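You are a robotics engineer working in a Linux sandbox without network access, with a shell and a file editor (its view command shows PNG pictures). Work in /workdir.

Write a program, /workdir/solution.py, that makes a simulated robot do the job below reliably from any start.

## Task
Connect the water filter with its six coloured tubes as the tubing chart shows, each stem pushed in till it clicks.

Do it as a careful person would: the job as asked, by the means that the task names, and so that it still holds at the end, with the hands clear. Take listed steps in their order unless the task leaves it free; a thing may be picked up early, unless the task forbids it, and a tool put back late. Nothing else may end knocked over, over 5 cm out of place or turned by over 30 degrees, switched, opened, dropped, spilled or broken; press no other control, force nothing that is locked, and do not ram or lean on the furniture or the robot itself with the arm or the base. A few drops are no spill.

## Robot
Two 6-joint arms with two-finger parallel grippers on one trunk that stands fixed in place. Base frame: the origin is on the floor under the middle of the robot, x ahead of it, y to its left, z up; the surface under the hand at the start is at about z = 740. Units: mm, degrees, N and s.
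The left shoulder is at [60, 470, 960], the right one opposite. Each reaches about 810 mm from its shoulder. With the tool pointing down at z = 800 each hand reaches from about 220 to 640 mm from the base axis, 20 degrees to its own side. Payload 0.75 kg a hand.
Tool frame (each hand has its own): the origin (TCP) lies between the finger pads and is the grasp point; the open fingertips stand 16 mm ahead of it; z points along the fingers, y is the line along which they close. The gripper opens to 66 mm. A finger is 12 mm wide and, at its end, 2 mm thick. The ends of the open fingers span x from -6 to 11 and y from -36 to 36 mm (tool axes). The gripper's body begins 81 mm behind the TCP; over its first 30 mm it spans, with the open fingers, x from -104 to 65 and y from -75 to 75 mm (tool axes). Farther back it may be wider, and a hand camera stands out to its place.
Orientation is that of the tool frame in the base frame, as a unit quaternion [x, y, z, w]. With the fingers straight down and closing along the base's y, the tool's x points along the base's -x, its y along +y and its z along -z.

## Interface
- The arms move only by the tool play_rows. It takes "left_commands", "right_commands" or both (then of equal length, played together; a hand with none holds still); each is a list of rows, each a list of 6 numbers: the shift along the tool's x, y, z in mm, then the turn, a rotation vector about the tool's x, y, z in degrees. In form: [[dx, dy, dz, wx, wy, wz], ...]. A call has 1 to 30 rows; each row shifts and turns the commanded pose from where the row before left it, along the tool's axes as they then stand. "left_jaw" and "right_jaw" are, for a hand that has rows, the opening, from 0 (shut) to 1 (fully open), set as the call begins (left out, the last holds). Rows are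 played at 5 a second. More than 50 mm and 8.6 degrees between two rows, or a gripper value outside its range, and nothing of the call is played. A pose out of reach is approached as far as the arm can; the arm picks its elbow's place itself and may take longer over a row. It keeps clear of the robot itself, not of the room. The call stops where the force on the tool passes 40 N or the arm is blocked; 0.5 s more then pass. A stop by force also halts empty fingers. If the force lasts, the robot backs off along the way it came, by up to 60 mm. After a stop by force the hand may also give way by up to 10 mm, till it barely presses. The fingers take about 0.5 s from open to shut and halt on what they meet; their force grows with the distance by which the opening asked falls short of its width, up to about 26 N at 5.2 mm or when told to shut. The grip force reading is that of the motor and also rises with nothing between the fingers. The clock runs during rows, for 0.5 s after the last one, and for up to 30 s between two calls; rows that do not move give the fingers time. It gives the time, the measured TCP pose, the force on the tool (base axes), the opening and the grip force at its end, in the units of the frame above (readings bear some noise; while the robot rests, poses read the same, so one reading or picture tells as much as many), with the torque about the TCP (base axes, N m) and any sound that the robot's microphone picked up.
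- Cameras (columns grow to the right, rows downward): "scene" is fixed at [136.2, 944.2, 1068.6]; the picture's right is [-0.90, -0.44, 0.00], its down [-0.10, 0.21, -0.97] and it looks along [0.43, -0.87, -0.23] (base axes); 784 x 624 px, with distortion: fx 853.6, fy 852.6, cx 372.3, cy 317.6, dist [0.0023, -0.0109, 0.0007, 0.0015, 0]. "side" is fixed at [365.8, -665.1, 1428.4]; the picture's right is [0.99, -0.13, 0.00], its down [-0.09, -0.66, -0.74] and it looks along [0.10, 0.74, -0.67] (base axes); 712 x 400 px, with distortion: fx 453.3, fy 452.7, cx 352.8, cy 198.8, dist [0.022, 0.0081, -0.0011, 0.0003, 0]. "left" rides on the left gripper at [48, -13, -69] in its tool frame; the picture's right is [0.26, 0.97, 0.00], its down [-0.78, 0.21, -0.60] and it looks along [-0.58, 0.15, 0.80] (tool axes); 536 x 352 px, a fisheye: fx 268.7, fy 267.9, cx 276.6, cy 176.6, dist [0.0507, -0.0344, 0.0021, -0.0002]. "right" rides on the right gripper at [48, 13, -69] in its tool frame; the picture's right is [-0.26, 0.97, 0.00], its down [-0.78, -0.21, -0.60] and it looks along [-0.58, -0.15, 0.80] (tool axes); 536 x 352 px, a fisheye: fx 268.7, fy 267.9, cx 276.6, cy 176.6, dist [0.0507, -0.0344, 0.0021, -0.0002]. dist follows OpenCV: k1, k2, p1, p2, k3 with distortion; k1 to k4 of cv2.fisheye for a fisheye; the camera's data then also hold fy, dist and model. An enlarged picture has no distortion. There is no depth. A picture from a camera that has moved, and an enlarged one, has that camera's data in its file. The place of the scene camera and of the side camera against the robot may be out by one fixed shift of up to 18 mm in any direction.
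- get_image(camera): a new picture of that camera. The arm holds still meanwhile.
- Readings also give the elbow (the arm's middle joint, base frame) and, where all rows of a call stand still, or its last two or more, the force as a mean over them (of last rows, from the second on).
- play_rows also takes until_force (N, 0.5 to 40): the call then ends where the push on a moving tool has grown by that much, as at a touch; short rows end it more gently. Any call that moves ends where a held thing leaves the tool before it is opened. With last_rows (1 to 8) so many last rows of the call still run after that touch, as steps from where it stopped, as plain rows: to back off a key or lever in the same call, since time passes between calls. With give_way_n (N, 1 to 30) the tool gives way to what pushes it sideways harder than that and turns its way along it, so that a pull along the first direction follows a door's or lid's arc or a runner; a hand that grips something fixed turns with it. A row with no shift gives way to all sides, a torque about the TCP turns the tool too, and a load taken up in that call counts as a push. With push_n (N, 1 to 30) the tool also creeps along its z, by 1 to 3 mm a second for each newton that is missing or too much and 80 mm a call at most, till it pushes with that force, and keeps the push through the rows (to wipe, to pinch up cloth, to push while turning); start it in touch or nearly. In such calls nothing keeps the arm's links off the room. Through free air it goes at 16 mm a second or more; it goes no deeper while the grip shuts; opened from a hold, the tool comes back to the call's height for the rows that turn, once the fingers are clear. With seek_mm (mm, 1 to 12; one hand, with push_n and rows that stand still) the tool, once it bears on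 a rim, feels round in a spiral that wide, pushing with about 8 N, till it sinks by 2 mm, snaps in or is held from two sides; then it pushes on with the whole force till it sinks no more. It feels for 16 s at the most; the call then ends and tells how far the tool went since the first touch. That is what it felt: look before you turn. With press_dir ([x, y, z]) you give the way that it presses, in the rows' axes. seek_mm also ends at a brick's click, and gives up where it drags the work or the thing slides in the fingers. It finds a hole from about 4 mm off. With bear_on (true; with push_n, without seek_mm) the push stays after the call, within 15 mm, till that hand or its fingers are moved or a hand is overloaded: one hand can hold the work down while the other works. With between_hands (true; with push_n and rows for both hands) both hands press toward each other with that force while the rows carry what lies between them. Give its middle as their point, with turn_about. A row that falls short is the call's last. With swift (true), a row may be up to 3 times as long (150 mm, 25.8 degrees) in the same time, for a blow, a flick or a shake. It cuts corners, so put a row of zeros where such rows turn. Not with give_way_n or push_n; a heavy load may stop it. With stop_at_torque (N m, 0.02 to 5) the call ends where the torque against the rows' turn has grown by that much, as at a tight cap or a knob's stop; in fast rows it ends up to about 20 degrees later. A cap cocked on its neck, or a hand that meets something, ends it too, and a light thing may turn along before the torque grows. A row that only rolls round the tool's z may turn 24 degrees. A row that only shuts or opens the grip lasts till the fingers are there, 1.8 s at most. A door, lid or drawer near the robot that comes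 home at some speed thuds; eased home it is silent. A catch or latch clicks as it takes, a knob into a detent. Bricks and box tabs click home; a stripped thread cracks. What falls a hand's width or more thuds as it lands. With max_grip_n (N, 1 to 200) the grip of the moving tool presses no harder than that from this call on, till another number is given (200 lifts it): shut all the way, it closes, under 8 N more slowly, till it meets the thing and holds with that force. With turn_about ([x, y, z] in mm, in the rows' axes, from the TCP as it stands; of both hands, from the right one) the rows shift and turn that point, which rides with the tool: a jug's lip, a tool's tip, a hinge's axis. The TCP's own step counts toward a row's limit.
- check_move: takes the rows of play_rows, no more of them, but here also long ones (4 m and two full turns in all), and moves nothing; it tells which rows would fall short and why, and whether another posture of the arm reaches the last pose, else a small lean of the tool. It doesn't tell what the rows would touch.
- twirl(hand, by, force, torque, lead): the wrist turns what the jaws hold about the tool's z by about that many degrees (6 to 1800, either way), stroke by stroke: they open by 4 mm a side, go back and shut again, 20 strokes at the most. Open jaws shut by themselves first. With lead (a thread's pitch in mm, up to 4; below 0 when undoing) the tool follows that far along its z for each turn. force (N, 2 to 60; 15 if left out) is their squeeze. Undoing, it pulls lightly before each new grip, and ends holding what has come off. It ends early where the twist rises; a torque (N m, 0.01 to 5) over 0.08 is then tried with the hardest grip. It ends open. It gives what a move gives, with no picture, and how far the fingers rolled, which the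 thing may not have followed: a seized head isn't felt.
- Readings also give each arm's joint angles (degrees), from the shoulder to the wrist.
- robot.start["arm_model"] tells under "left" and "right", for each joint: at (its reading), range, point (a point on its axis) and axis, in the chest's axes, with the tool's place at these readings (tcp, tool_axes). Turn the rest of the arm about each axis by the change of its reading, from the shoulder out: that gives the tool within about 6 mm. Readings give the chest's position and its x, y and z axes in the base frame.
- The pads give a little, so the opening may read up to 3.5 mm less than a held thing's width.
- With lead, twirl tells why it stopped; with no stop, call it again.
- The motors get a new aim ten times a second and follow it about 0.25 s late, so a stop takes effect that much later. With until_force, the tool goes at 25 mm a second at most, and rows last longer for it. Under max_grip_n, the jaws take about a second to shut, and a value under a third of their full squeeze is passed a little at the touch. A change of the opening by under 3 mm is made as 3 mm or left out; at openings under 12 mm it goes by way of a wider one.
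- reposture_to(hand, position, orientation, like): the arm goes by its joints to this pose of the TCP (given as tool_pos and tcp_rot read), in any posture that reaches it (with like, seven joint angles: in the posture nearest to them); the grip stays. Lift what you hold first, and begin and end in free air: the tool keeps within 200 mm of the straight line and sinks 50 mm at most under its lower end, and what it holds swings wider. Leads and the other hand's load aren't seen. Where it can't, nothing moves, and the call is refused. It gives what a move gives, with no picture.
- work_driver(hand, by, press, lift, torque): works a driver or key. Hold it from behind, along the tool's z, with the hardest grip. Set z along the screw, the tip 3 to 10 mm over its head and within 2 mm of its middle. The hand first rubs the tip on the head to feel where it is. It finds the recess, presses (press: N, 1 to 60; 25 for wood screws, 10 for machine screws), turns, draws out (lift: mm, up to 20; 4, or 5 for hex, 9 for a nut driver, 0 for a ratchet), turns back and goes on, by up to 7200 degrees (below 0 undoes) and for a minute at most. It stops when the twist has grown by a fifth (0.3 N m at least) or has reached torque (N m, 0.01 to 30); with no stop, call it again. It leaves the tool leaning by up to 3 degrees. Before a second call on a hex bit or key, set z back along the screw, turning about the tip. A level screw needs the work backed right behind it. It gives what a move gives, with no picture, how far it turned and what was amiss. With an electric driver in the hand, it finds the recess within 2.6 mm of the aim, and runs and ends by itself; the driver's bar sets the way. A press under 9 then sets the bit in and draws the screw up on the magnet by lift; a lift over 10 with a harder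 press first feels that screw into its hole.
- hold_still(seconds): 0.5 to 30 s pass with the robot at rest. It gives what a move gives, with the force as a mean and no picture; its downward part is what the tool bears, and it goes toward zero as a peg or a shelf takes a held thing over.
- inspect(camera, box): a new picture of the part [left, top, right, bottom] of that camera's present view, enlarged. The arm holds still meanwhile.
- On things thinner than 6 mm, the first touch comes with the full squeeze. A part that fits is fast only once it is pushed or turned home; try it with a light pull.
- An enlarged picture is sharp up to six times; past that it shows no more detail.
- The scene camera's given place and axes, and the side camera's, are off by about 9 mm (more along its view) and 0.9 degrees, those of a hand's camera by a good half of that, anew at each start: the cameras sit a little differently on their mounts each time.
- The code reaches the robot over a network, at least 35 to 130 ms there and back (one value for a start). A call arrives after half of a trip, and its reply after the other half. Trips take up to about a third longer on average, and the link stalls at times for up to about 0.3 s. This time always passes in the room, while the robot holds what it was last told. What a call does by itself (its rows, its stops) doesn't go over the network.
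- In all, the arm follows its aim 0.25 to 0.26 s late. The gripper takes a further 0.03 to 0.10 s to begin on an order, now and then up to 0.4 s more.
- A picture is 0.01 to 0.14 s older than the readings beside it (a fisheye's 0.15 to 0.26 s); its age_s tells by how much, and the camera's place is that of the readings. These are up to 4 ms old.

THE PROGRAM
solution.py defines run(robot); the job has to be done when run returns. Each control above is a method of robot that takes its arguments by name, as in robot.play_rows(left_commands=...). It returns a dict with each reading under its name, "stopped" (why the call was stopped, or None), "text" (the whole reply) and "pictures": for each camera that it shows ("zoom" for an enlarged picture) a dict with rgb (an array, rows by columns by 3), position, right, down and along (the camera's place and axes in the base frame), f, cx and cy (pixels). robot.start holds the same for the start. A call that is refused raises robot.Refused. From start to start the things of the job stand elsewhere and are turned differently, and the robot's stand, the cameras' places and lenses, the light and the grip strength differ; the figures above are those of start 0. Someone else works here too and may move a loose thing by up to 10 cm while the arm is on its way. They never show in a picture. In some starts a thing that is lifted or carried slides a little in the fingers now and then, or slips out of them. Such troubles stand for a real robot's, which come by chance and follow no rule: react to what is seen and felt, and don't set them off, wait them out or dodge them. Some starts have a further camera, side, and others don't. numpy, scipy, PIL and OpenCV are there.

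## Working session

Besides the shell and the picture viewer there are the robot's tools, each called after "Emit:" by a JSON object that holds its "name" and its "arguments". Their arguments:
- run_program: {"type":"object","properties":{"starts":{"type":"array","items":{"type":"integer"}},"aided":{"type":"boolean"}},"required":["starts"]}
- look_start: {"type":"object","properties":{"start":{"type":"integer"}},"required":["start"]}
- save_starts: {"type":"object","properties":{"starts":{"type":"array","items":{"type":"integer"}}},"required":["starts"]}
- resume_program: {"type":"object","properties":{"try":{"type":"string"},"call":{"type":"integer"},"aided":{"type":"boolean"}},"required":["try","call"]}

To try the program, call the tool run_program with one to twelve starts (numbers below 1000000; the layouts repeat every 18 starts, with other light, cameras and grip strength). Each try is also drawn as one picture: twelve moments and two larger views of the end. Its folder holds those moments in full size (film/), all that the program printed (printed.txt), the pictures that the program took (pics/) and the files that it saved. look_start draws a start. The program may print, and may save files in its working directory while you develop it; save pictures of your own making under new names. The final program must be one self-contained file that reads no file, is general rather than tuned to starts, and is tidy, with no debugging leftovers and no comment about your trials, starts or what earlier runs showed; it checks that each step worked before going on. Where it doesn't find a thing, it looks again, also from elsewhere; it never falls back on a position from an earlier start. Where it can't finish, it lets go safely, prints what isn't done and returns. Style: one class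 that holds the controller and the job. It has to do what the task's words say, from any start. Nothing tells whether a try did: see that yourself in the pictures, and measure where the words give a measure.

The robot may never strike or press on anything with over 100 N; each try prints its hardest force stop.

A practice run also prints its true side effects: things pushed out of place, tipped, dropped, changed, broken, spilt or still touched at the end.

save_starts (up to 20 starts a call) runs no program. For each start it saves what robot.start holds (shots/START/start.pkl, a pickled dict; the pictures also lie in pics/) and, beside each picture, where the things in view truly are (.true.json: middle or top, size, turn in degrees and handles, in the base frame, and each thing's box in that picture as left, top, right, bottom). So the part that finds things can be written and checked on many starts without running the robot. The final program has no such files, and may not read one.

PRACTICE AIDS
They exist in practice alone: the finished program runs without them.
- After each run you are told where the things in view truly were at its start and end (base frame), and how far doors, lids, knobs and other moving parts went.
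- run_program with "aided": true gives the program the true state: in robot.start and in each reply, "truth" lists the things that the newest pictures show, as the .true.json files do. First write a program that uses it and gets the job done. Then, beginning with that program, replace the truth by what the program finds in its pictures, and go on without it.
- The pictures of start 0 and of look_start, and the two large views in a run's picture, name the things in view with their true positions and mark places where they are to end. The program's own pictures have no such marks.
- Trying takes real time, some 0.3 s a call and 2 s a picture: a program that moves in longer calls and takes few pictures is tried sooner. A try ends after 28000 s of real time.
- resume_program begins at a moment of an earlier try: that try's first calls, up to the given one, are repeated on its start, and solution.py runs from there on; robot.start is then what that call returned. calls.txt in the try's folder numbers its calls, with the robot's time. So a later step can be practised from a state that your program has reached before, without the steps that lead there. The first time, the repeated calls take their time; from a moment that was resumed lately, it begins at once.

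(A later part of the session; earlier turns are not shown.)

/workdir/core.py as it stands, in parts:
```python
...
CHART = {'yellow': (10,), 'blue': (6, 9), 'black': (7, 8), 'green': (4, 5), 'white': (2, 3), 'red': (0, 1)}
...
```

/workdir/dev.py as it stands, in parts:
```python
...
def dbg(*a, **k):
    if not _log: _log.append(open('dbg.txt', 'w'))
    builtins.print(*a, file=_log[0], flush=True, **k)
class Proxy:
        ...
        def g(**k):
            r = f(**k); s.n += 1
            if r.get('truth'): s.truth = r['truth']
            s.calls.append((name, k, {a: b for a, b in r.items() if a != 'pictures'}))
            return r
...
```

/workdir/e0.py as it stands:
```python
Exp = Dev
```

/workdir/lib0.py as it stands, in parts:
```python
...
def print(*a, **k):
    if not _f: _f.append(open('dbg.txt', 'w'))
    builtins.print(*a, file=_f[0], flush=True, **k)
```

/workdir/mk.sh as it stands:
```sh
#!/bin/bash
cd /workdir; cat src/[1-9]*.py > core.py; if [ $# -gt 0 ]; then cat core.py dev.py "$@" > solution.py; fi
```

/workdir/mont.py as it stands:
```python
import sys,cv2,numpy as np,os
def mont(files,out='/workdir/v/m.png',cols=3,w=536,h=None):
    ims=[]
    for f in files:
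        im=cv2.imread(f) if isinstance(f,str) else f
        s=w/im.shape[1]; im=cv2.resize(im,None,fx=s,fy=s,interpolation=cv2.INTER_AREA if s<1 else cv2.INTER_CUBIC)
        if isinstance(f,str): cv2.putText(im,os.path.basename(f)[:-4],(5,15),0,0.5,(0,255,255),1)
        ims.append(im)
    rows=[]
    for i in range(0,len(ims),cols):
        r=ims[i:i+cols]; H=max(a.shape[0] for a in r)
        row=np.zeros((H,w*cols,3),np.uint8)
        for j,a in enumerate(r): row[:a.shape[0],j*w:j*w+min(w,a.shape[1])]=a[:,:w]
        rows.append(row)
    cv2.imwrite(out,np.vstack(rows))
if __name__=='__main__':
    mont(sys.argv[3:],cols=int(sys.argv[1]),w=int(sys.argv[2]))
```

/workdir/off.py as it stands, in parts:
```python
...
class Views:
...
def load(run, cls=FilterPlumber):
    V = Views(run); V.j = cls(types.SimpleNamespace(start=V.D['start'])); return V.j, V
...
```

View /workdir/runs/047_start36006/film.png

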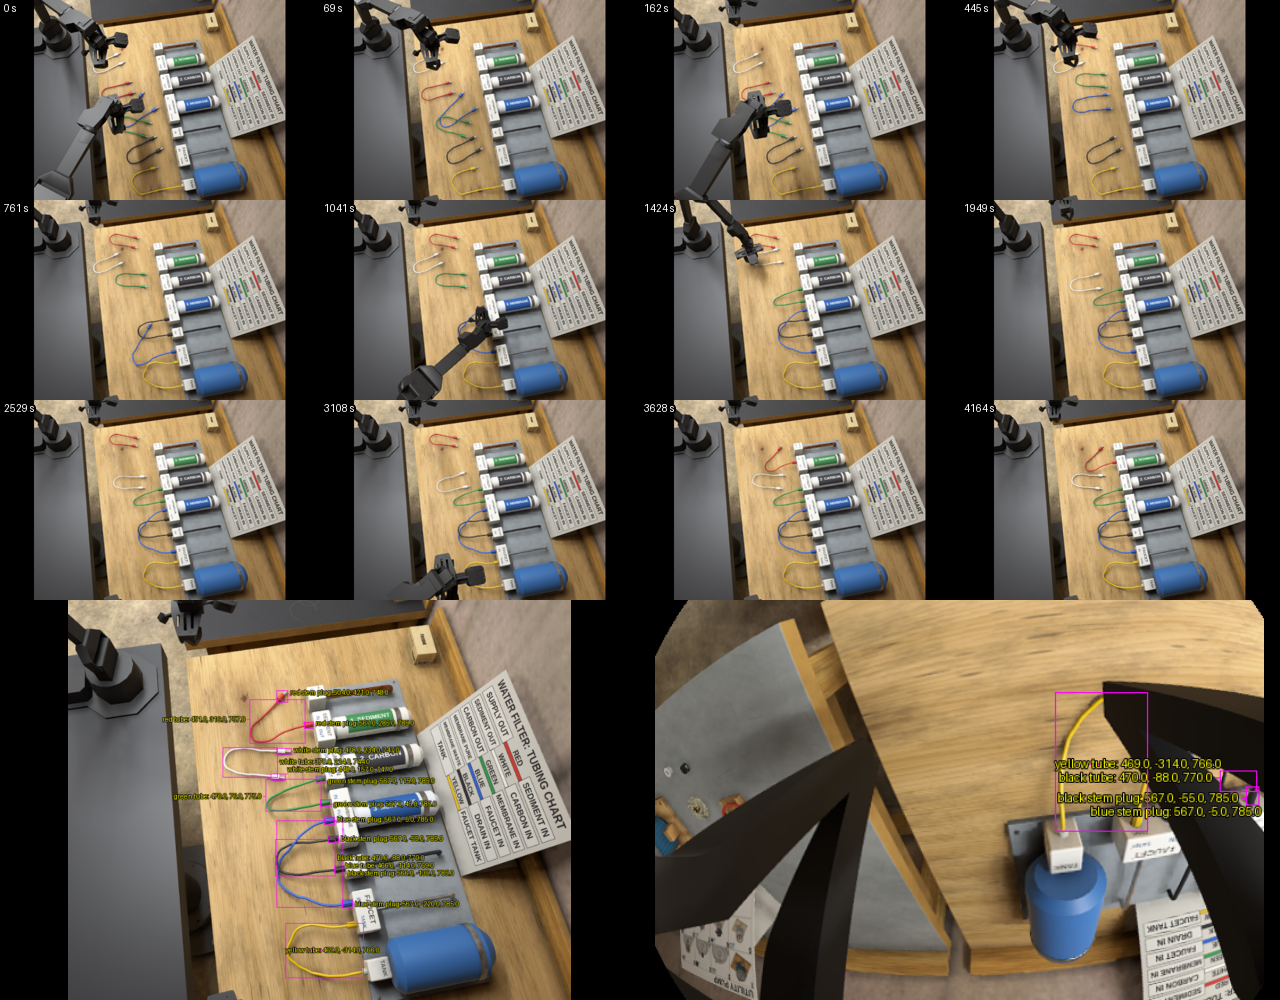

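```bash
cd /workdir && cmp core_final.py solution.py && ./mk.sh e0.py && cat pv.py tv.py st.sh | head -80
```

```text
# pv.py run:step[:survey]...  : plan views of logged surveys
from off import *
import sys
ims=[]; C={}
for a in sys.argv[1:]:
    r,k,*w=a.split(':'); run=sorted(glob.glob(f'runs/*_start{r}'))[-1] if '_' not in r else 'runs/'+r.replace('_','_start')
    if run not in C: C[run]=pickle.load(open(run+'/D.pkl','rb'))
    s=C[run]['steps'][int(k)]; v=s['surveys'][int(w[0])] if w else s; im=plan_view({c:p.astype(float) for c,p in v['tubes'].items()},v['plugs'],1.1,s['seated'])[40:530]
    st=s['step']; top=lambda p:(int((240-p[1])*1.1),int((120-p[0])*1.1)-40)
    if st:
        p=st[2][2 if st[1]=='move' else 1]; cv2.circle(im,top(p),14,(0,255,255),2)
        if len(st[2])>4: cv2.arrowedLine(im,top(p),top((-240,st[2][4]) if st[1]=='move' else st[2][4][:3,3]),(0,255,255),2)
    cv2.putText(im,f"{a} {st and (st[1],st[2][0],st[2][4 if st[1]=='move' else 2])}",(5,480),0,1,(0,255,255),2); ims.append(im)
mont(ims,cols=3,w=520)
# tv.py cols width run:step[:which]... : the take/held views of steps
from off import *
import sys,re
cols,w=int(sys.argv[1]),int(sys.argv[2]); ims=[]; cache={}
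for a in sys.argv[3:]:
    r,k,*which=a.split(':'); run=r if '/' in r else sorted(glob.glob(f'runs/*_start{r}'))[-1] if '_' not in r else 'runs/'+r.replace('_','_start')
    if run not in cache: cache[run]=load(run)
    j,V=cache[run]; S=V.D['steps']; k=int(k); idx=list(range(S[k]['views'][-1]+1, S[k+1].get('surveys',[S[k+1]])[0]['views'][0] if k+1<len(S) else len(V)))
    if which and which[0]=='s': p=S[k]['step'][2][1]; idx=sorted(S[k]['views'],key=lambda i:abs(j.camera(setup(j,V,[i])[0])[1,3]-p[1]))[:1]
    elif which: idx=[idx[int(x)] for x in which[0].split(',') if -len(idx)<=int(x)<len(idx)]
    for i in idx:
        v=setup(j,V,[i])[0]; im=bgr(v); F=v.get('fits',[])
        if v['tag']=='survey':
            F=[]; c=j.pixels(v,p[:3][None])[0]; e=j.pixels(v,(p[:3]+28*heading(*p[3:]))[None])[0]; cv2.arrowedLine(im,tuple(c.astype(int).tolist()),tuple(e.astype(int).tolist()),(255,0,255),1,cv2.LINE_AA)
            c=np.clip(c,150,im.shape[0]-150).astype(int); im=cv2.resize(im[c[1]-150:c[1]+150,c[0]-150:c[0]+150],(640,640),interpolation=cv2.INTER_CUBIC)
        im=(255*(im/255.)**.75).astype(np.uint8)
        for f in F:
            cam=f['camera']; dots(im,project(v,carry(np.linalg.inv(cam),np.concatenate(j.plug_outline(f['plug'][None],cam[:3,3],0),1))),(255,0,255),1.5)
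        cv2.putText(im,f"{r}:{k} v{i} "+' '.join(f"{f['fit']:.2f}" for f in F),(5,30),0,1,(0,255,255),2); ims.append(im)
mont(ims,cols=cols,w=w)
#!/bin/bash
# st.sh run:step ... : log of steps
for a in "$@"; do r=${a%%:*}; k=${a##*:}; if [[ $r == *_* ]]; then d=runs/${r/_/_start}; else d=$(ls -d runs/*_start$r | tail -1); fi; echo "== $a"; awk -v k=$k '/^STEP/{on=($2==k); next} on' $d/dbg.txt | grep -v "gap 4\|push [1235] " | cut -c1-140; done
```

Emit:
{"name": "run_program", "arguments": {"starts": [36006,36000,36002], "aided": true}}

```text
start 36006: the program ran to its end; ended at 2233 s after 1558 calls; force stops 5, the hardest at 40 N; side effects: none; picture: runs/048_start36006/film.png
truly, at the start (base frame, mm): red tube middle [305.0, 160.0, 744.0]; red stem plug middle [398.0, 205.0, 747.0], turned -84.0 degrees; red stem plug middle [406.0, 137.0, 747.0], turned -84.0 degrees; white tube middle [273.0, 341.0, 744.0]; white stem plug middle [357.0, 402.0, 747.0], turned -74.0 degrees; white stem plug middle [376.0, 337.0, 747.0], turned -73.0 degrees; green tube middle [362.0, -37.0, 747.0]; green stem plug middle [467.0, -45.0, 748.0], turned -114.0 degrees; green stem plug middle [435.0, -113.0, 748.0], turned -118.0 degrees; blue tube middle [392.0, 13.0, 744.0]; blue stem plug middle [459.0, 120.0, 747.0], turned -49.0 degrees; blue stem plug middle [517.0, 22.0, 747.0], turned -69.0 degrees; black tube middle [394.0, -191.0, 744.0]; black stem plug middle [477.0, -129.0, 747.0], turned -72.0 degrees; black stem plug middle [498.0, -194.0, 747.0], turned -72.0 degrees; yellow tube middle [422.0, -344.0, 752.0]
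truly, at the end (base frame, mm): red tube middle [470.0, 327.0, 774.0]; red stem plug middle [567.0, 370.0, 785.0], turned -90.0 degrees; red stem plug middle [567.0, 285.0, 785.0], turned -90.0 degrees; white tube middle [470.0, 199.0, 773.0]; white stem plug middle [567.0, 235.0, 785.0], turned -90.0 degrees; white stem plug middle [567.0, 165.0, 785.0], turned -90.0 degrees; green tube middle [470.0, 76.0, 775.0]; green stem plug middle [567.0, 115.0, 785.0], turned -90.0 degrees; green stem plug middle [567.0, 45.0, 785.0], turned -90.0 degrees; blue tube middle [466.0, -114.0, 768.0]; blue stem plug middle [567.0, -5.0, 785.0], turned -89.0 degrees; blue stem plug middle [567.0, -220.0, 785.0], turned -91.0 degrees; black tube middle [471.0, -88.0, 769.0]; black stem plug middle [566.0, -55.0, 785.0], turned -89.0 degrees; black stem plug middle [567.0, -135.0, 785.0], turned -90.0 degrees; yellow tube middle [469.0, -314.0, 766.0]
seated 11 steps 28

start 36000: the program ran to its end; ended at 1339 s after 987 calls; force stops 4, the hardest at 40 N; side effects: none; picture: runs/048_start36000/film.png
truly, at the start (base frame, mm): red tube middle [316.0, 342.0, 746.0]; red stem plug middle [403.0, 299.0, 748.0], turned -134.0 degrees; red stem plug middle [390.0, 277.0, 748.0], turned -114.0 degrees; white tube middle [353.0, 393.0, 744.0]; white stem plug middle [423.0, 472.0, 747.0], turned -61.0 degrees; white stem plug middle [457.0, 405.0, 747.0], turned -64.0 degrees; green tube middle [376.0, 125.0, 744.0]; green stem plug middle [475.0, 93.0, 747.0], turned -127.0 degrees; green stem plug middle [434.0, 39.0, 747.0], turned -127.0 degrees; blue tube middle [318.0, 249.0, 744.0]; blue stem plug middle [436.0, 248.0, 747.0], turned -107.0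 degrees; blue stem plug middle [416.0, 183.0, 747.0], turned -107.0 degrees; black tube middle [372.0, -50.0, 744.0]; black stem plug middle [467.0, -10.0, 747.0], turned -86.0 degrees; black stem plug middle [472.0, -78.0, 747.0], turned -86.0 degrees; yellow tube middle [370.0, -295.0, 752.0]
truly, at the end (base frame, mm): red tube middle [420.0, 374.0, 772.0]; red stem plug middle [517.0, 420.0, 785.0], turned -89.0 degrees; red stem plug middle [517.0, 335.0, 785.0], turned -90.0 degrees; white tube middle [420.0, 249.0, 773.0]; white stem plug middle [517.0, 285.0, 785.0], turned -89.0 degrees; white stem plug middle [517.0, 215.0, 785.0], turned -90.0 degrees; green tube middle [420.0, 129.0, 774.0]; green stem plug middle [517.0, 165.0, 785.0], turned -89.0 degrees; green stem plug middle [517.0, 95.0, 785.0], turned -90.0 degrees; blue tube middle [415.0, -65.0, 770.0]; blue stem plug middle [516.0, 45.0, 785.0], turned -88.0 degrees; blue stem plug middle [517.0, -170.0, 785.0], turned -91.0 degrees; black tube middle [420.0, -38.0, 770.0]; black stem plug middle [516.0, -5.0, 785.0], turned -90.0 degrees; black stem plug middle [517.0, -85.0, 785.0], turned -90.0 degrees; yellow tube middle [419.0, -264.0, 766.0]
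seated 11 steps 18

start 36002: the program ran to its end; ended at 1663 s after 1187 calls; force stops 10, the hardest at 40 N; side effects: none; picture: runs/048_start36002/film.png
truly, at the start (base frame, mm): red tube middle [347.0, 108.0, 744.0]; red stem plug middle [406.0, 190.0, 747.0], turned -54.0 degrees; red stem plug middle [433.0, 156.0, 747.0], turned -43.0 degrees; white tube middle [267.0, 308.0, 744.0]; white stem plug middle [371.0, 302.0, 747.0], turned -113.0 degrees; white stem plug middle [345.0, 239.0, 747.0], turned -113.0 degrees; green tube middle [323.0, -217.0, 746.0]; green stem plug middle [411.0, -164.0, 748.0], turned -78.0 degrees; green stem plug middle [427.0, -229.0, 748.0], turned -78.0 degrees; blue tube middle [328.0, -51.0, 746.0]; blue stem plug middle [410.0, 15.0, 752.0], turned 143.0 degrees; blue stem plug middle [429.0, -2.0, 750.0], turned 105.0 degrees; black tube middle [387.0, -162.0, 744.0]; black stem plug middle [484.0, -125.0, 747.0], turned -88.0 degrees; black stem plug middle [486.0, -193.0, 747.0], turned -88.0 degrees; yellow tube middle [372.0, -437.0, 752.0]
truly, at the end (base frame, mm): red tube middle [420.0, 226.0, 774.0]; red stem plug middle [517.0, 270.0, 785.0], turned -90.0 degrees; red stem plug middle [517.0, 185.0, 785.0], turned -90.0 degrees; white tube middle [420.0, 97.0, 774.0]; white stem plug middle [517.0, 135.0, 785.0], turned -89.0 degrees; white stem plug middle [517.0, 65.0, 785.0], turned -90.0 degrees; green tube middle [420.0, -20.0, 773.0]; green stem plug middle [517.0, 15.0, 785.0], turned -91.0 degrees; green stem plug middle [517.0, -55.0, 785.0], turned -90.0 degrees; blue tube middle [416.0, -205.0, 769.0]; blue stem plug middle [517.0, -105.0, 785.0], turned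 -90.0 degrees; blue stem plug middle [517.0, -320.0, 785.0], turned -91.0 degrees; black tube middle [421.0, -208.0, 773.0]; black stem plug middle [517.0, -155.0, 785.0], turned -89.0 degrees; black stem plug middle [517.0, -235.0, 785.0], turned -89.0 degrees; yellow tube middle [419.0, -414.0, 766.0]
seated 11 steps 20
```

```bash
cd /workdir && python3 sum.py runs/048_*; grep "^fingers\|^cal" runs/048_start36006/dbg.txt; awk '/^STEP/{k=$2} k>=12' runs/048_start36006/dbg.txt | grep -v "gap 4\|gap -1\|push [0-9]* .* $\|^STEP" | cut -c1-120 | head -150
```

```text
048_start36000 0:mred135 1:mgre0 2:mblu-300 3:mgre-150 4:YEL10 5:BLA7 6:BLA8 7:BLU9 8:BLU6x2 9:GRE5 10:GRE4S 11:WHI3 12:WHI2S 13:RED1S 14:red0(held) 15:red0(push) 16:RED0S 17:-
048_start36002 0:mblu-315U 1:mred150 2:mblu-330 3:mgre-180(w-)U 4:mgre-195 5:YEL10S 6:BLA7S 7:BLA8 8:blu9(held) 9:mblu-315 10:blu9(push)S 11:BLU9S 12:BLU6S 13:GRE5x3S 14:GRE4x2S 15:WHI3x2S 16:WHI2S 17:RED1 18:RED0 19:-
048_start36006 0:mred135(w0.0) 1:mred135 2:mgre-150 3:mblu-300 4:YEL10S 5:BLA7x3 6:BLA8 7:BLU9 8:blu6(push)S 9:blu6(push)S 10:BLU6 11:GRE5 12:GRE4 13:whi3(held) 14:mwhi-30 15:whi3(held) 16:mwhi-30 17:whi3(held) 18:mwhi-30 19:whi3(held) 20:mwhi-30 21:whi3(held) 22:mwhi-30(w0.5) 23:WHI3x2S 24:WHI2x2S 25:RED1 26:RED0 27:-
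fingers left 0.76 -1.1 -4.5 -1.1
cal left 30 0.25 0.49 571.1 382.8 741.7 | 0.1 0.0 -1.2 0.1 -0.4 -3.7 0.9 | 4.3 0.6 0.5 0.3 0.1 3.0
fingers right 0.77 -19.0 -9.2 7.9
cal right 29 0.20 0.82 590.3 358.2 739.0 | -0.1 0.0 1.1 -0.1 0.6 -3.1 -2.7 | 3.7 -0.2 -0.2 0.1 -0.0 -1.6
CONNECT green port 4 cost 0 at -86 -206 10 45 -2 grip 1 left 18 0 -2 26 0
  v187 take green -86.8 -205.9 5.9 47.2 -0.9 fit 0.63
  v188 take green -86.9 -205.7 5.8 47.3 -0.8 fit 0.59
  grip 13.8 call 735
  v189 held green 2.6 0.2 -10.7 -0.3 -18.4 fit 0.51 tip -29.2 0.1 19.5 w 13.8
  v190 held green 2.4 -0.0 -11.6 -0.7 -15.7 fit 0.26 tip -29.4 -0.4 19.2 w 13.8
    hole 0.0 0.2 -0.2
    hole None
     gap -5 tip 3.5 0.1 -0.5 F -16 9 2
     gap -8 tip 6.2 -0.3 -0.8 F -17 10 3
      push 12 tip 16.2 -0.5 -1.3 grip 10.0 -0.3 -0.4 F -25 7 -0 CLICK
RESULT green 4 True call 763
CONNECT white port 3 cost 0 at -200 -35 7 16 -2 grip 4 left 18 10 -2 20 0
  v199 take white -198.5 -31.8 1.0 15.3 0.5 fit 0.51
  v200 take white -200.9 -34.0 4.8 16.4 -1.2 fit 0.42
  grip 13.8 call 789
  v201 held white -0.2 0.1 -12.9 0.8 -16.8 fit 0.36 tip -26.6 0.5 21.0 w 13.8
  v202 held white 0.5 -0.3 -13.4 -2.6 -18.0 fit 0.13 tip -27.1 -1.5 22.1 w 13.8
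    hole 0.0 0.4 -0.2
  v203 held white 0.7 -0.4 -14.2 -1.8 -17.9 fit 0.12 tip -27.4 -1.2 22.8 w 13.8
    hole 0.0 0.4 -0.7
  v204 held white 2.0 -0.3 -15.6 -1.5 -17.3 fit 0.12 tip -28.7 -1.0 23.9 w 13.8
    hole 0.0 0.3 -0.6
RESULT white 3 False call 811
MOVE white port -30 cost 0 at -245 -193 3 -85 grip 0 left 5 0 0 24 0
  grip 5.2 call 853
  pinch 0.5 0.0 0.0
CONNECT white port 3 cost 0 at -91 -59 10 4 -4 grip 1 left 18 0 -2 26 0
  v227 take white -92.7 -58.6 4.9 4.5 0.2 fit 0.57
  v228 take white -92.9 -58.6 5.4 4.5 -0.0 fit 0.49
  grip 13.5 call 896
  v229 held white 0.1 -0.2 -15.6 0.5 -10.2 fit 0.19 tip -27.7 0.1 20.6 w 13.5
  v230 held white 1.5 -0.2 -11.3 -2.3 -22.9 fit 0.11 tip -27.3 -1.2 22.2 w 13.5
    hole 0.0 0.4 -0.7
  v231 held white 4.8 -0.2 -11.7 -2.4 -31.8 fit 0.21 tip -28.6 -1.2 26.5 w 13.5
    hole 0.0 0.4 -0.3
  v232 held white 6.5 0.3 -12.8 2.4 -27.2 fit 0.30 tip -31.4 1.3 25.6 w 13.5
    hole 0.0 0.8 -0.8
RESULT white 3 False call 918
MOVE white port -30 cost 0 at -241 -187 3 -79 grip 0 left 5 0 0 24 0
  grip 5.2 call 960
  pinch 0.0 0.0 0.0
CONNECT white port 3 cost 0 at -94 -81 10 -6 -4 grip 1 left 18 0 -2 26 0
  v255 take white -93.7 -80.3 3.5 -7.3 0.5 fit 0.53
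  v256 take white -94.7 -80.5 5.0 -7.2 0.1 fit 0.44
  grip 13.8 call 1003
  v257 held white 1.4 -0.5 -9.9 -2.8 -19.8 fit 0.17 tip -27.7 -1.8 19.4 w 13.5
  v258 held white -0.5 -0.3 -11.3 -1.2 -19.2 fit 0.12 tip -25.9 -0.9 20.6 w 13.5
    hole 0.0 0.3 -0.7
  v259 held white 0.9 -0.3 -13.7 -2.5 -19.2 fit 0.16 tip -27.3 -1.4 22.9 w 13.5
    hole 0.0 0.1 -0.4
  v260 held white 2.5 -0.6 -15.1 -1.7 -15.1 fit 0.14 tip -29.5 -1.4 22.4 w 13.5
    hole 0.0 0.2 -0.5
RESULT white 3 False call 1025
MOVE white port -30 cost 0 at -242 -187 3 -89 grip 0 left 5 0 0 24 0
  grip 5.2 call 1067
  pinch 1.0 0.0 0.0
CONNECT white port 3 cost 0 at -92 -79 10 -2 -5 grip 1 left 18 0 -2 26 0
  v283 take white -91.8 -78.1 3.7 -3.5 0.6 fit 0.54
  v284 take white -92.6 -78.2 5.0 -3.3 0.0 fit 0.47
  grip 13.5 call 1110
  v285 held white 1.3 -0.4 -11.6 -2.3 -25.1 fit 0.15 tip -26.6 -1.4 23.5 w 13.5
  v286 held white -0.3 -0.2 -12.7 -1.0 -20.3 fit 0.12 tip -25.9 -0.7 22.4 w 13.5
    hole 0.0 0.3 -0.5
  v287 held white -0.1 -0.3 -13.2 -2.4 -18.8 fit 0.13 tip -26.4 -1.4 22.2 w 13.5
    hole 0.0 0.2 -0.4
  v288 held white 3.3 -0.7 -18.8 -0.1 -21.4 fit 0.18 tip -29.4 -0.8 29.0 w 13.5
    hole 0.0 0.4 -0.6
RESULT white 3 False call 1132
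MOVE white port -30 cost 0 at -242 -195 3 -73 grip 0 left 5 0 0 24 0
  grip 5.2 call 1174
  pinch 0.5 0.1 0.0
CONNECT white port 3 cost 0 at -97 -85 11 -10 -4 grip 1 left 18 0 -2 26 0
  v311 take white -97.0 -84.0 4.9 -10.9 -0.1 fit 0.51
  v312 take white -97.1 -84.0 5.2 -11.0 -0.0 fit 0.46
  grip 13.5 call 1217
  v313 held white 1.1 -0.2 -10.6 -0.3 -21.5 fit 0.17 tip -27.2 -0.4 20.8 w 13.5
  v314 held white 0.3 -0.5 -12.7 -2.4 -16.3 fit 0.15 tip -27.2 -1.7 20.6 w 13.5
    hole 0.0 0.5 -0.7
  v315 held white 1.3 -0.4 -11.9 -2.9 -16.8 fit 0.14 tip -28.0 -1.8 20.0 w 13.5
    hole 0.0 0.4 -0.4
  v316 held white 1.1 -0.5 -11.1 -2.8 -19.4 fit 0.15 tip -27.5 -1.8 20.4 w 13.5
    hole 0.0 0.4 -0.5
RESULT white 3 False call 1239
MOVE white port -30 cost 0 at -240 -181 19 -91 grip 0 left 5 0 0 24 0
  grip 0.0 call 1281
  grip 0.5 call 1290
  pinch None
CONNECT white port 3 cost 0 at -80 -213 12 2 -5 grip 1 left 18 0 -2 26 0
  v339 take white -80.8 -211.9 5.0 2.2 0.0 fit 0.47
  v340 take white -80.8 -211.7 5.2 2.3 -0.4 fit 0.43
  grip 13.5 call 1321
  v341 held white 1.0 -0.7 -12.5 -2.1 -19.2 fit 0.20 tip -27.4 -1.7 21.7 w 13.5
  v342 held white 1.5 -0.3 -11.7 -1.5 -22.4 fit 0.11 tip -27.4 -0.9 22.3 w 13.5
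    hole 0.0 0.3 -0.3
  v343 held white 2.9 -0.1 -11.7 -3.1 -26.8 fit 0.21 tip -27.9 -1.5 24.3 w 13.5
    hole 0.0 0.1 -0.7
    hole None
     gap -5 tip 2.5 -1.1 -1.4 F -12 6 3
     gap -8 tip 4.2 -1.6 -3.1 F -15 8 3
  v345 held white 2.5 -0.1 -11.5 0.8 -23.3 fit 0.31 tip -28.2 0.3 22.6 w 13.5
    hole 0.0 0.1 -0.7
     gap -5 tip 2.9 0.7 -0.3 F -15 9 2
     gap -8 tip 5.5 0.3 -0.7 F -17 8 1
   STOP 1363 stopped in row 3 (left hand): the force on the tool passed its limit at 40 N (the readings are from after t
      push 22 tip 16.6 0.5 1.2 grip 11.1 0.1 1.5 F -31 7 -1 CLICK
RESULT white 3 True call 1370
CONNECT white port 2 cost 0 at -62 -86 10 34 -6 grip 1 left 18 0 -2 26 0
  v353 take white -63.1 -85.2 4.9 34.6 -0.5 fit 0.50
  v354 take white -64.2 -86.5 8.0 35.4 -3.1 fit 0.42
  grip 14.3 call 1396
  v355 held white 7.7 -0.1 -12.7 2.2 -23.8 fit 0.30 tip -33.3 0.9 24.0 w 14.3
  v356 held white 2.6 0.1 -11.8 -0.4 -15.9 fit 0.31 tip -29.5 -0.1 19.5 w 14.3
    hole 0.0 0.3 -0.4
    hole None
     gap -5 tip 1.3 0.1 -0.9 F -21 9 6
  v358 held white 2.1 -0.1 -11.7 -0.3 -12.3 fit 0.33 tip -29.5 -0.3 17.7 w 14.3
    hole 0.0 0.3 -0.4
     gap -5 tip 3.3 -0.3 -0.0 F -17 7 3
     gap -8 tip 4.7 -0.3 -0.0 F -20 8 6
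      push 17 tip 14.9 -0.3 0.5 grip 10.3 -0.0 0.5 F -33 8 -0 CLICK
   STOP 1430 stopped in row 3 (left hand): the force on the tool passed its limit at 40 N (the readings are from after t
RESULT white 2 True call 1435
CONNECT red port 1 cost 0 at -110 49 6 -26 -0 grip 5 left 13 0 -5 26 0
  v366 take red -113.0 48.8 6.4 -27.1 0.1 fit 0.68
  v367 take red -113.4 49.0 6.9 -26.9 -0.6 fit 0.59
  grip 13.5 call 1461
  v368 held red 4.5 0.1 -12.5 -0.4 -12.0 fit 0.44 tip -31.8 -0.1 18.3 w 13.5
  v369 held red 4.4 -0.2 -12.5 -0.5 -11.3 fit 0.39 tip -31.9 -0.4 18.0 w 13.5
    hole 0.0 0.4 -0.6
    hole None
     gap -5 tip 4.7 0.1 -0.6 F -16 5 2
     gap -8 tip 6.5 0.1 -0.5 F -18 6 2
      push 12 tip 15.7 -0.3 -0.9 grip 9.2 -0.6 -0.3 F -27 5 0 CLICK
RESULT red 1 True call 1489
CONNECT red port 0 cost 0 at -92 55 8 51 -1 grip 1 left 18 0 -2 26 0
  v378 take red -94.9 54.2 7.4 52.3 -1.6 fit 0.62
  v379 take red -94.8 54.7 6.7 52.5 -1.6 fit 0.54
  grip 14.3 call 1515
  v380 held red 0.5 0.3 -14.0 0.3 -17.0 fit 0.55 tip -27.2 0.4 22.2 w 13.8
  v381 held red 0.3 0.1 -14.1 -0.0 -16.4 fit 0.49 tip -27.2 0.1 22.0 w 13.8
    hole 0.0 0.3 -0.3
    hole None
     gap -5 tip 4.4 0.2 -1.0 F -14 1 3
     gap -8 tip 6.4 0.2 -1.0 F -17 3 3
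      push 9 tip 15.6 0.3 -1.5 grip 9.2 -0.1 -0.3 F -25 3 1 CLICK
RESULT red 0 True call 1542
```

```bash
cd /workdir && python3 tv.py 4 400 048_36006:13:2,3 048_36006:15:2,3,4 048_36006:17:2,3 048_36006:23:3,6 048_36006:24:3 048_36006:12:3 048_36006:26:3; cat off.py
```

```text
import pickle, glob, os, time, numpy as np, cv2, types
from core import *
from mont import mont
np.set_printoptions(precision=2, suppress=True, linewidth=220)
class Views:
    def __init__(s, run):
        s.D = pickle.load(open(run + '/D.pkl', 'rb')); s.files = [f for f in sorted(glob.glob(run + '/pics/*zoom*.png'), key=lambda f: int(os.path.basename(f).split('_')[0])) if not os.path.basename(f).startswith('000')]
        s.meta = s.D['views']
    def __len__(s): return len(s.meta)
    def __getitem__(s, i):
        v = dict(s.meta[i]); v['rgb'] = cv2.imread(s.files[i])[..., ::-1].copy(); v['log'] = np.log(v['rgb'].astype(np.float32) + 8); v['light'] = v['log'].mean(2); v['i'] = i; v.setdefault('shade', 0.0 if v['tag'] == 'station' else .45)
        s.j.mount[v['hand']] = v['mount']; v['open'] = s.j.beside_fingers(v)
        return v
    def where(s, **k): return [i for i, m in enumerate(s.meta) if all(m.get(a) == b for a, b in k.items())]
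def load(run, cls=FilterPlumber):
    V = Views(run); V.j = cls(types.SimpleNamespace(start=V.D['start'])); return V.j, V
def dots(im, uv, c=(0, 255, 0), r=1):
    for p in np.reshape(uv, (-1, 2)):
        if np.isfinite(p).all() and abs(p).max() < 5000: cv2.circle(im, (int(round(p[0] * 8)), int(round(p[1] * 8))), int(r * 8), c, -1, cv2.LINE_AA, 3)
    return im
def bgr(v): return v['rgb'][..., ::-1].copy()
def fl(a, n=2): return ' '.join(f'{float(x):.{n}f}' for x in np.ravel(a))

PEN = dict(red=(0, 0, 255), green=(0, 170, 0), blue=(255, 60, 0), yellow=(0, 200, 230), black=(0, 0, 0), white=(255, 255, 255))
def setup(j, V, idx):
    views = [V[i] for i in idx]
    for v in views:
        h = v['hand']; j.calibration[h] = v['cal']
        w = [m['wood'] for m in V.meta if m['hand'] == h and m['wood'] is not None]
        if w: j.wood[h] = w[0]
        else: j.learn_wood([v])
    return views
def plan_view(clouds, plugs, k=1.6, seated=()):
    im = np.full((int(530 * k), int(1020 * k), 3), 150, np.uint8)
    top = lambda p: np.stack([(240 - p[..., 1]) * k, (10 - p[..., 0]) * k + 110 * k], -1); side = lambda p: np.stack([(240 - p[..., 1]) * k, (105 - p[..., 2]) * k], -1)
    for i, p in enumerate(PORTS): cv2.putText(im, str(i), tuple(top(p).astype(int).tolist()), 0, .5, (0, 255, 0) if i in seated else (60, 60, 60), 2)
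    for c, P in clouds.items(): dots(im, top(P), PEN[c], 1); dots(im, side(P), PEN[c], .6)
    for c, L in plugs.items():
        for f, p in L:
            a, b = top(p[:3] - 12 * heading(*p[3:])).astype(int).tolist(), top(p[:3] + 28 * heading(*p[3:])).astype(int).tolist()
            cv2.arrowedLine(im, a, b, (255, 0, 255), 1, cv2.LINE_AA); cv2.putText(im, f'{f:.2f}/{p[2]:.0f}', (a[0] + 10, a[1] + 10), 0, .45, (255, 255, 0), 1)
    return im
```

View /workdir/v/m.png

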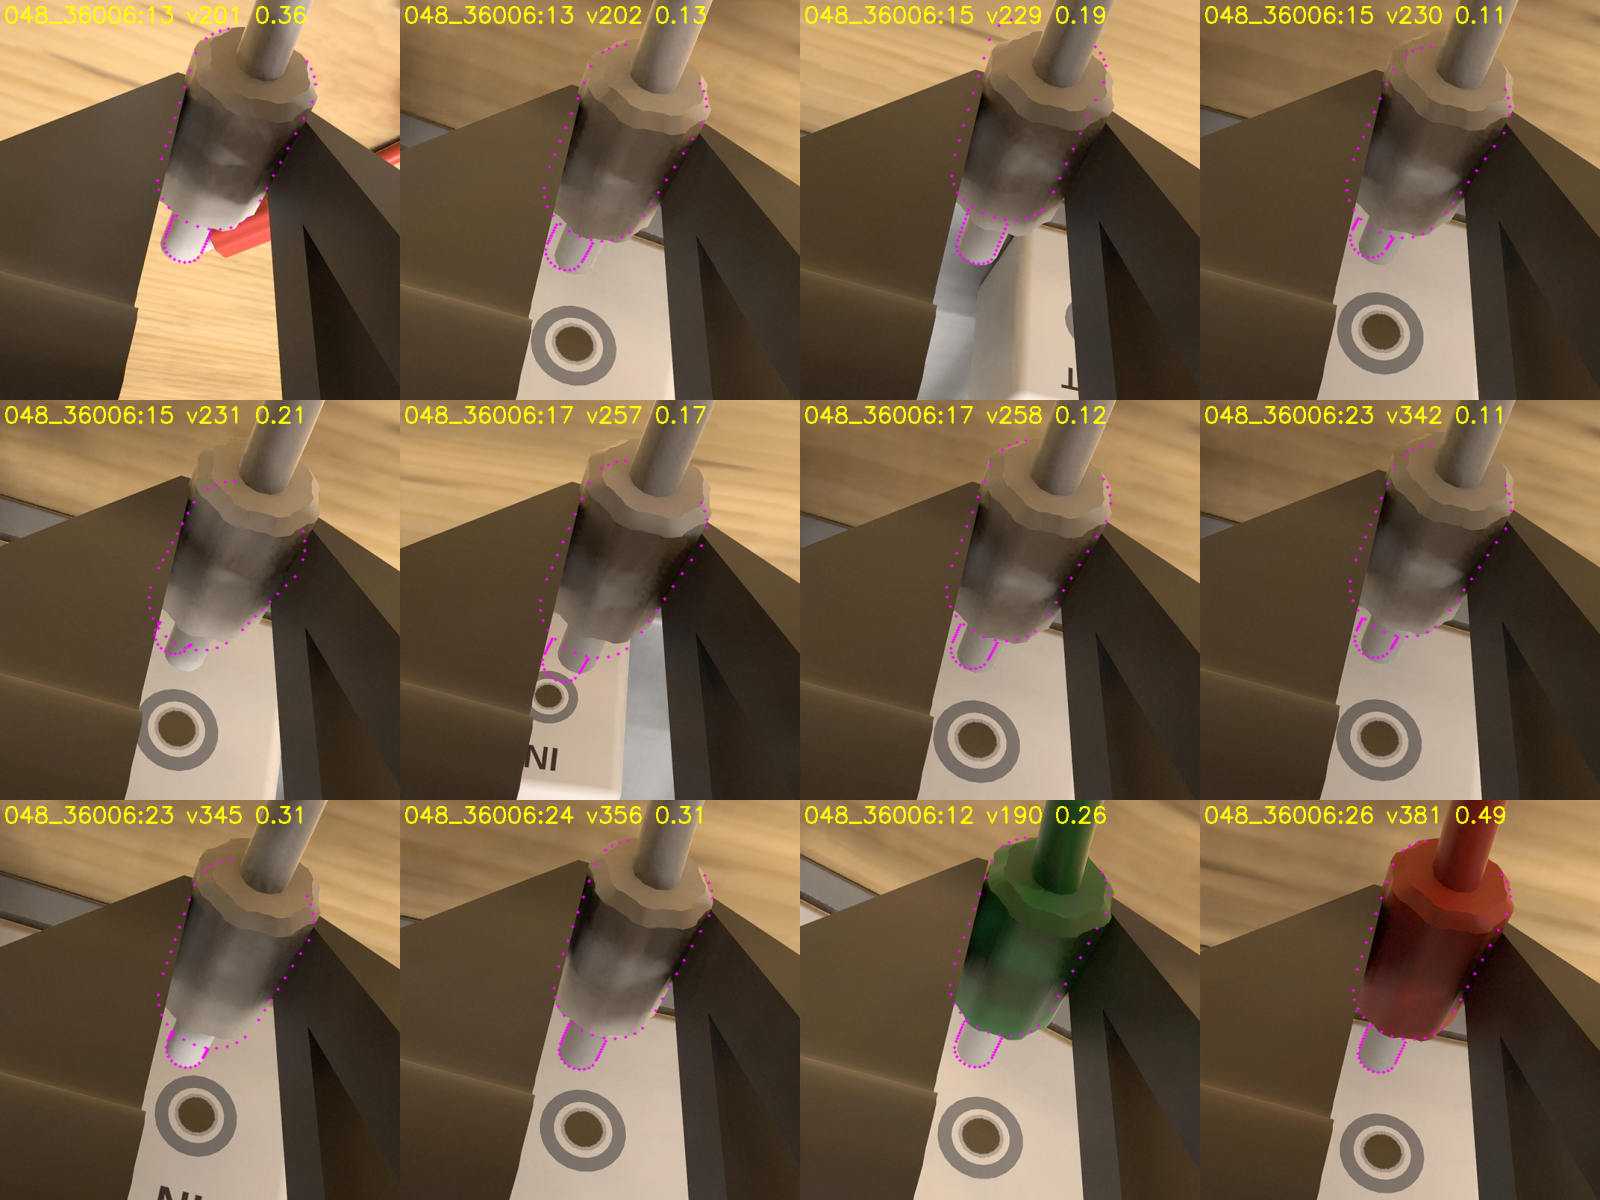

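```bash
cd /workdir && cat > hb_make.py <<'E'
# collects held-plug pictures of the logged runs, grouped by grasp
from off import *
import re
out=[]
for run in sorted(glob.glob('runs/03[5-7]_*')+glob.glob('runs/04[458]_*')):
    V=Views(run); txt=open(run+'/dbg.txt').read().split('STEP ')[1:]
    if len(V.files)!=len(V.meta): print('skip',run,len(V.files),len(V.meta)); continue
    for k,s in enumerate(txt):
        m=re.search(r'CONNECT (\w+) port (\d+)',s); idx=[int(x) for x in re.findall(r'v(\d+) held',s)]
        if not m or not idx: continue
        P=re.findall(r'push (\d+) tip (\S+) (\S+) (\S+)',s); ok=bool(P) and float(P[-1][1])>13
        res=np.array([[float(x) for x in p[2:]] for p in P[-6:-1]] or [[0,0]]).mean(0)
        views=[dict(file=V.files[i],**{a:V.meta[i][a] for a in ('f','cx','cy','hand','opening','mount','wood','shade')},**V.meta[i]['fits'][0]) for i in idx]
        out.append(dict(run=run[5:],step=k,colour=m[1],ok=ok,res=res,views=views,misses=len(re.findall('gap -5',s))-ok))
pickle.dump(out,open('hb.pkl','wb'))
import collections
for c in CHART:
    G=[g for g in out if g['colour']==c]; f=[g['views'][1]['fit'] for g in G if len(g['views'])>1]
    print(c,len(G),'ok',sum(g['ok'] for g in G),'first',sum(g['ok'] and g['misses']==0 for g in G),'fit',np.percentile(f,[2,10,50,90]),'res',np.mean([g['res'] for g in G if g['ok']],0),np.std([g['res'] for g in G if g['ok']],0))
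E
time python3 hb_make.py
cat > a_gap2.py <<'E'
import pickle, glob, numpy as np, collections
T=collections.defaultdict(list)
for d in sorted(glob.glob('runs/04[58]_*')):
    C=pickle.load(open(d+'/D.pkl','rb'))['calls']
    def gaps(i):
        return {round(t['centre'][1]/5)*5:(17-t['centre'][0]+25)%50-25 for t in C[i][2].get('truth') or [] if 'stem plug' in t['name'] and abs(t['centre'][2]-785)<1.2 and t['centre'][0]>455}
    for i,(n,k,r) in enumerate(C):
        if 'snap' in r['text'] and i+7<len(C):
            a,b=gaps(i-2),gaps(i); ys=[y for y in b if a.get(y)!=b[y] and b[y]<3]
            if ys:
                seq=[gaps(j).get(ys[0]) for j in range(i,i+7)]
                T['stopped' if r['stopped'] else 'follow stopped' if C[i+1][2]['stopped'] else 'free'].append(tuple(seq))
for k,v in T.items(): print(k,collections.Counter(v).most_common())
E
python3 a_gap2.py
```

```text
yellow 49 ok 49 first 43 fit [0.31 0.35 0.42 0.49] res [ 0.05 -0.51] [0.24 0.59]
blue 105 ok 95 first 74 fit [0.22 0.32 0.44 0.55] res [ 0.26 -0.93] [0.52 0.69]
black 101 ok 98 first 77 fit [0.29 0.35 0.41 0.48] res [ 0.17 -0.91] [0.48 0.67]
green 99 ok 98 first 82 fit [0.28 0.36 0.43 0.49] res [-0.21 -0.99] [0.49 0.52]
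white 106 ok 98 first 85 fit [0.12 0.25 0.32 0.37] res [ 0.01 -0.85] [0.37 0.69]
red 102 ok 98 first 93 fit [0.39 0.43 0.48 0.55] res [ 0.   -0.85] [0.25 0.49]
free [((1.0, 0.0, 0.0, 0.0, 0.0, 0.0, 0.0), 28), ((0.0, 0.0, 0.0, 0.0, 0.0, 0.0, 0.0), 26), ((1.0, 1.0, 1.0, 1.0, 1.0, 1.0, 1.0), 3), ((2.0, 0.0, 0.0, 0.0, 0.0, 0.0, 0.0), 3)]
follow stopped [((0.0, 0.0, 0.0, 0.0, 0.0, 0.0, 0.0), 16), ((1.0, 0.0, 0.0, 0.0, 0.0, 0.0, 0.0), 3), ((1.0, 1.0, 1.0, 1.0, 1.0, 1.0, 1.0), 1)]
stopped [((0.0, 0.0, 0.0, 0.0, 0.0, 0.0, 0.0), 9), ((2.0, 2.0, 2.0, 2.0, 2.0, 2.0, 2.0), 1)]
real	0m10.955s
user	0m9.964s
sys	0m0.406s
```

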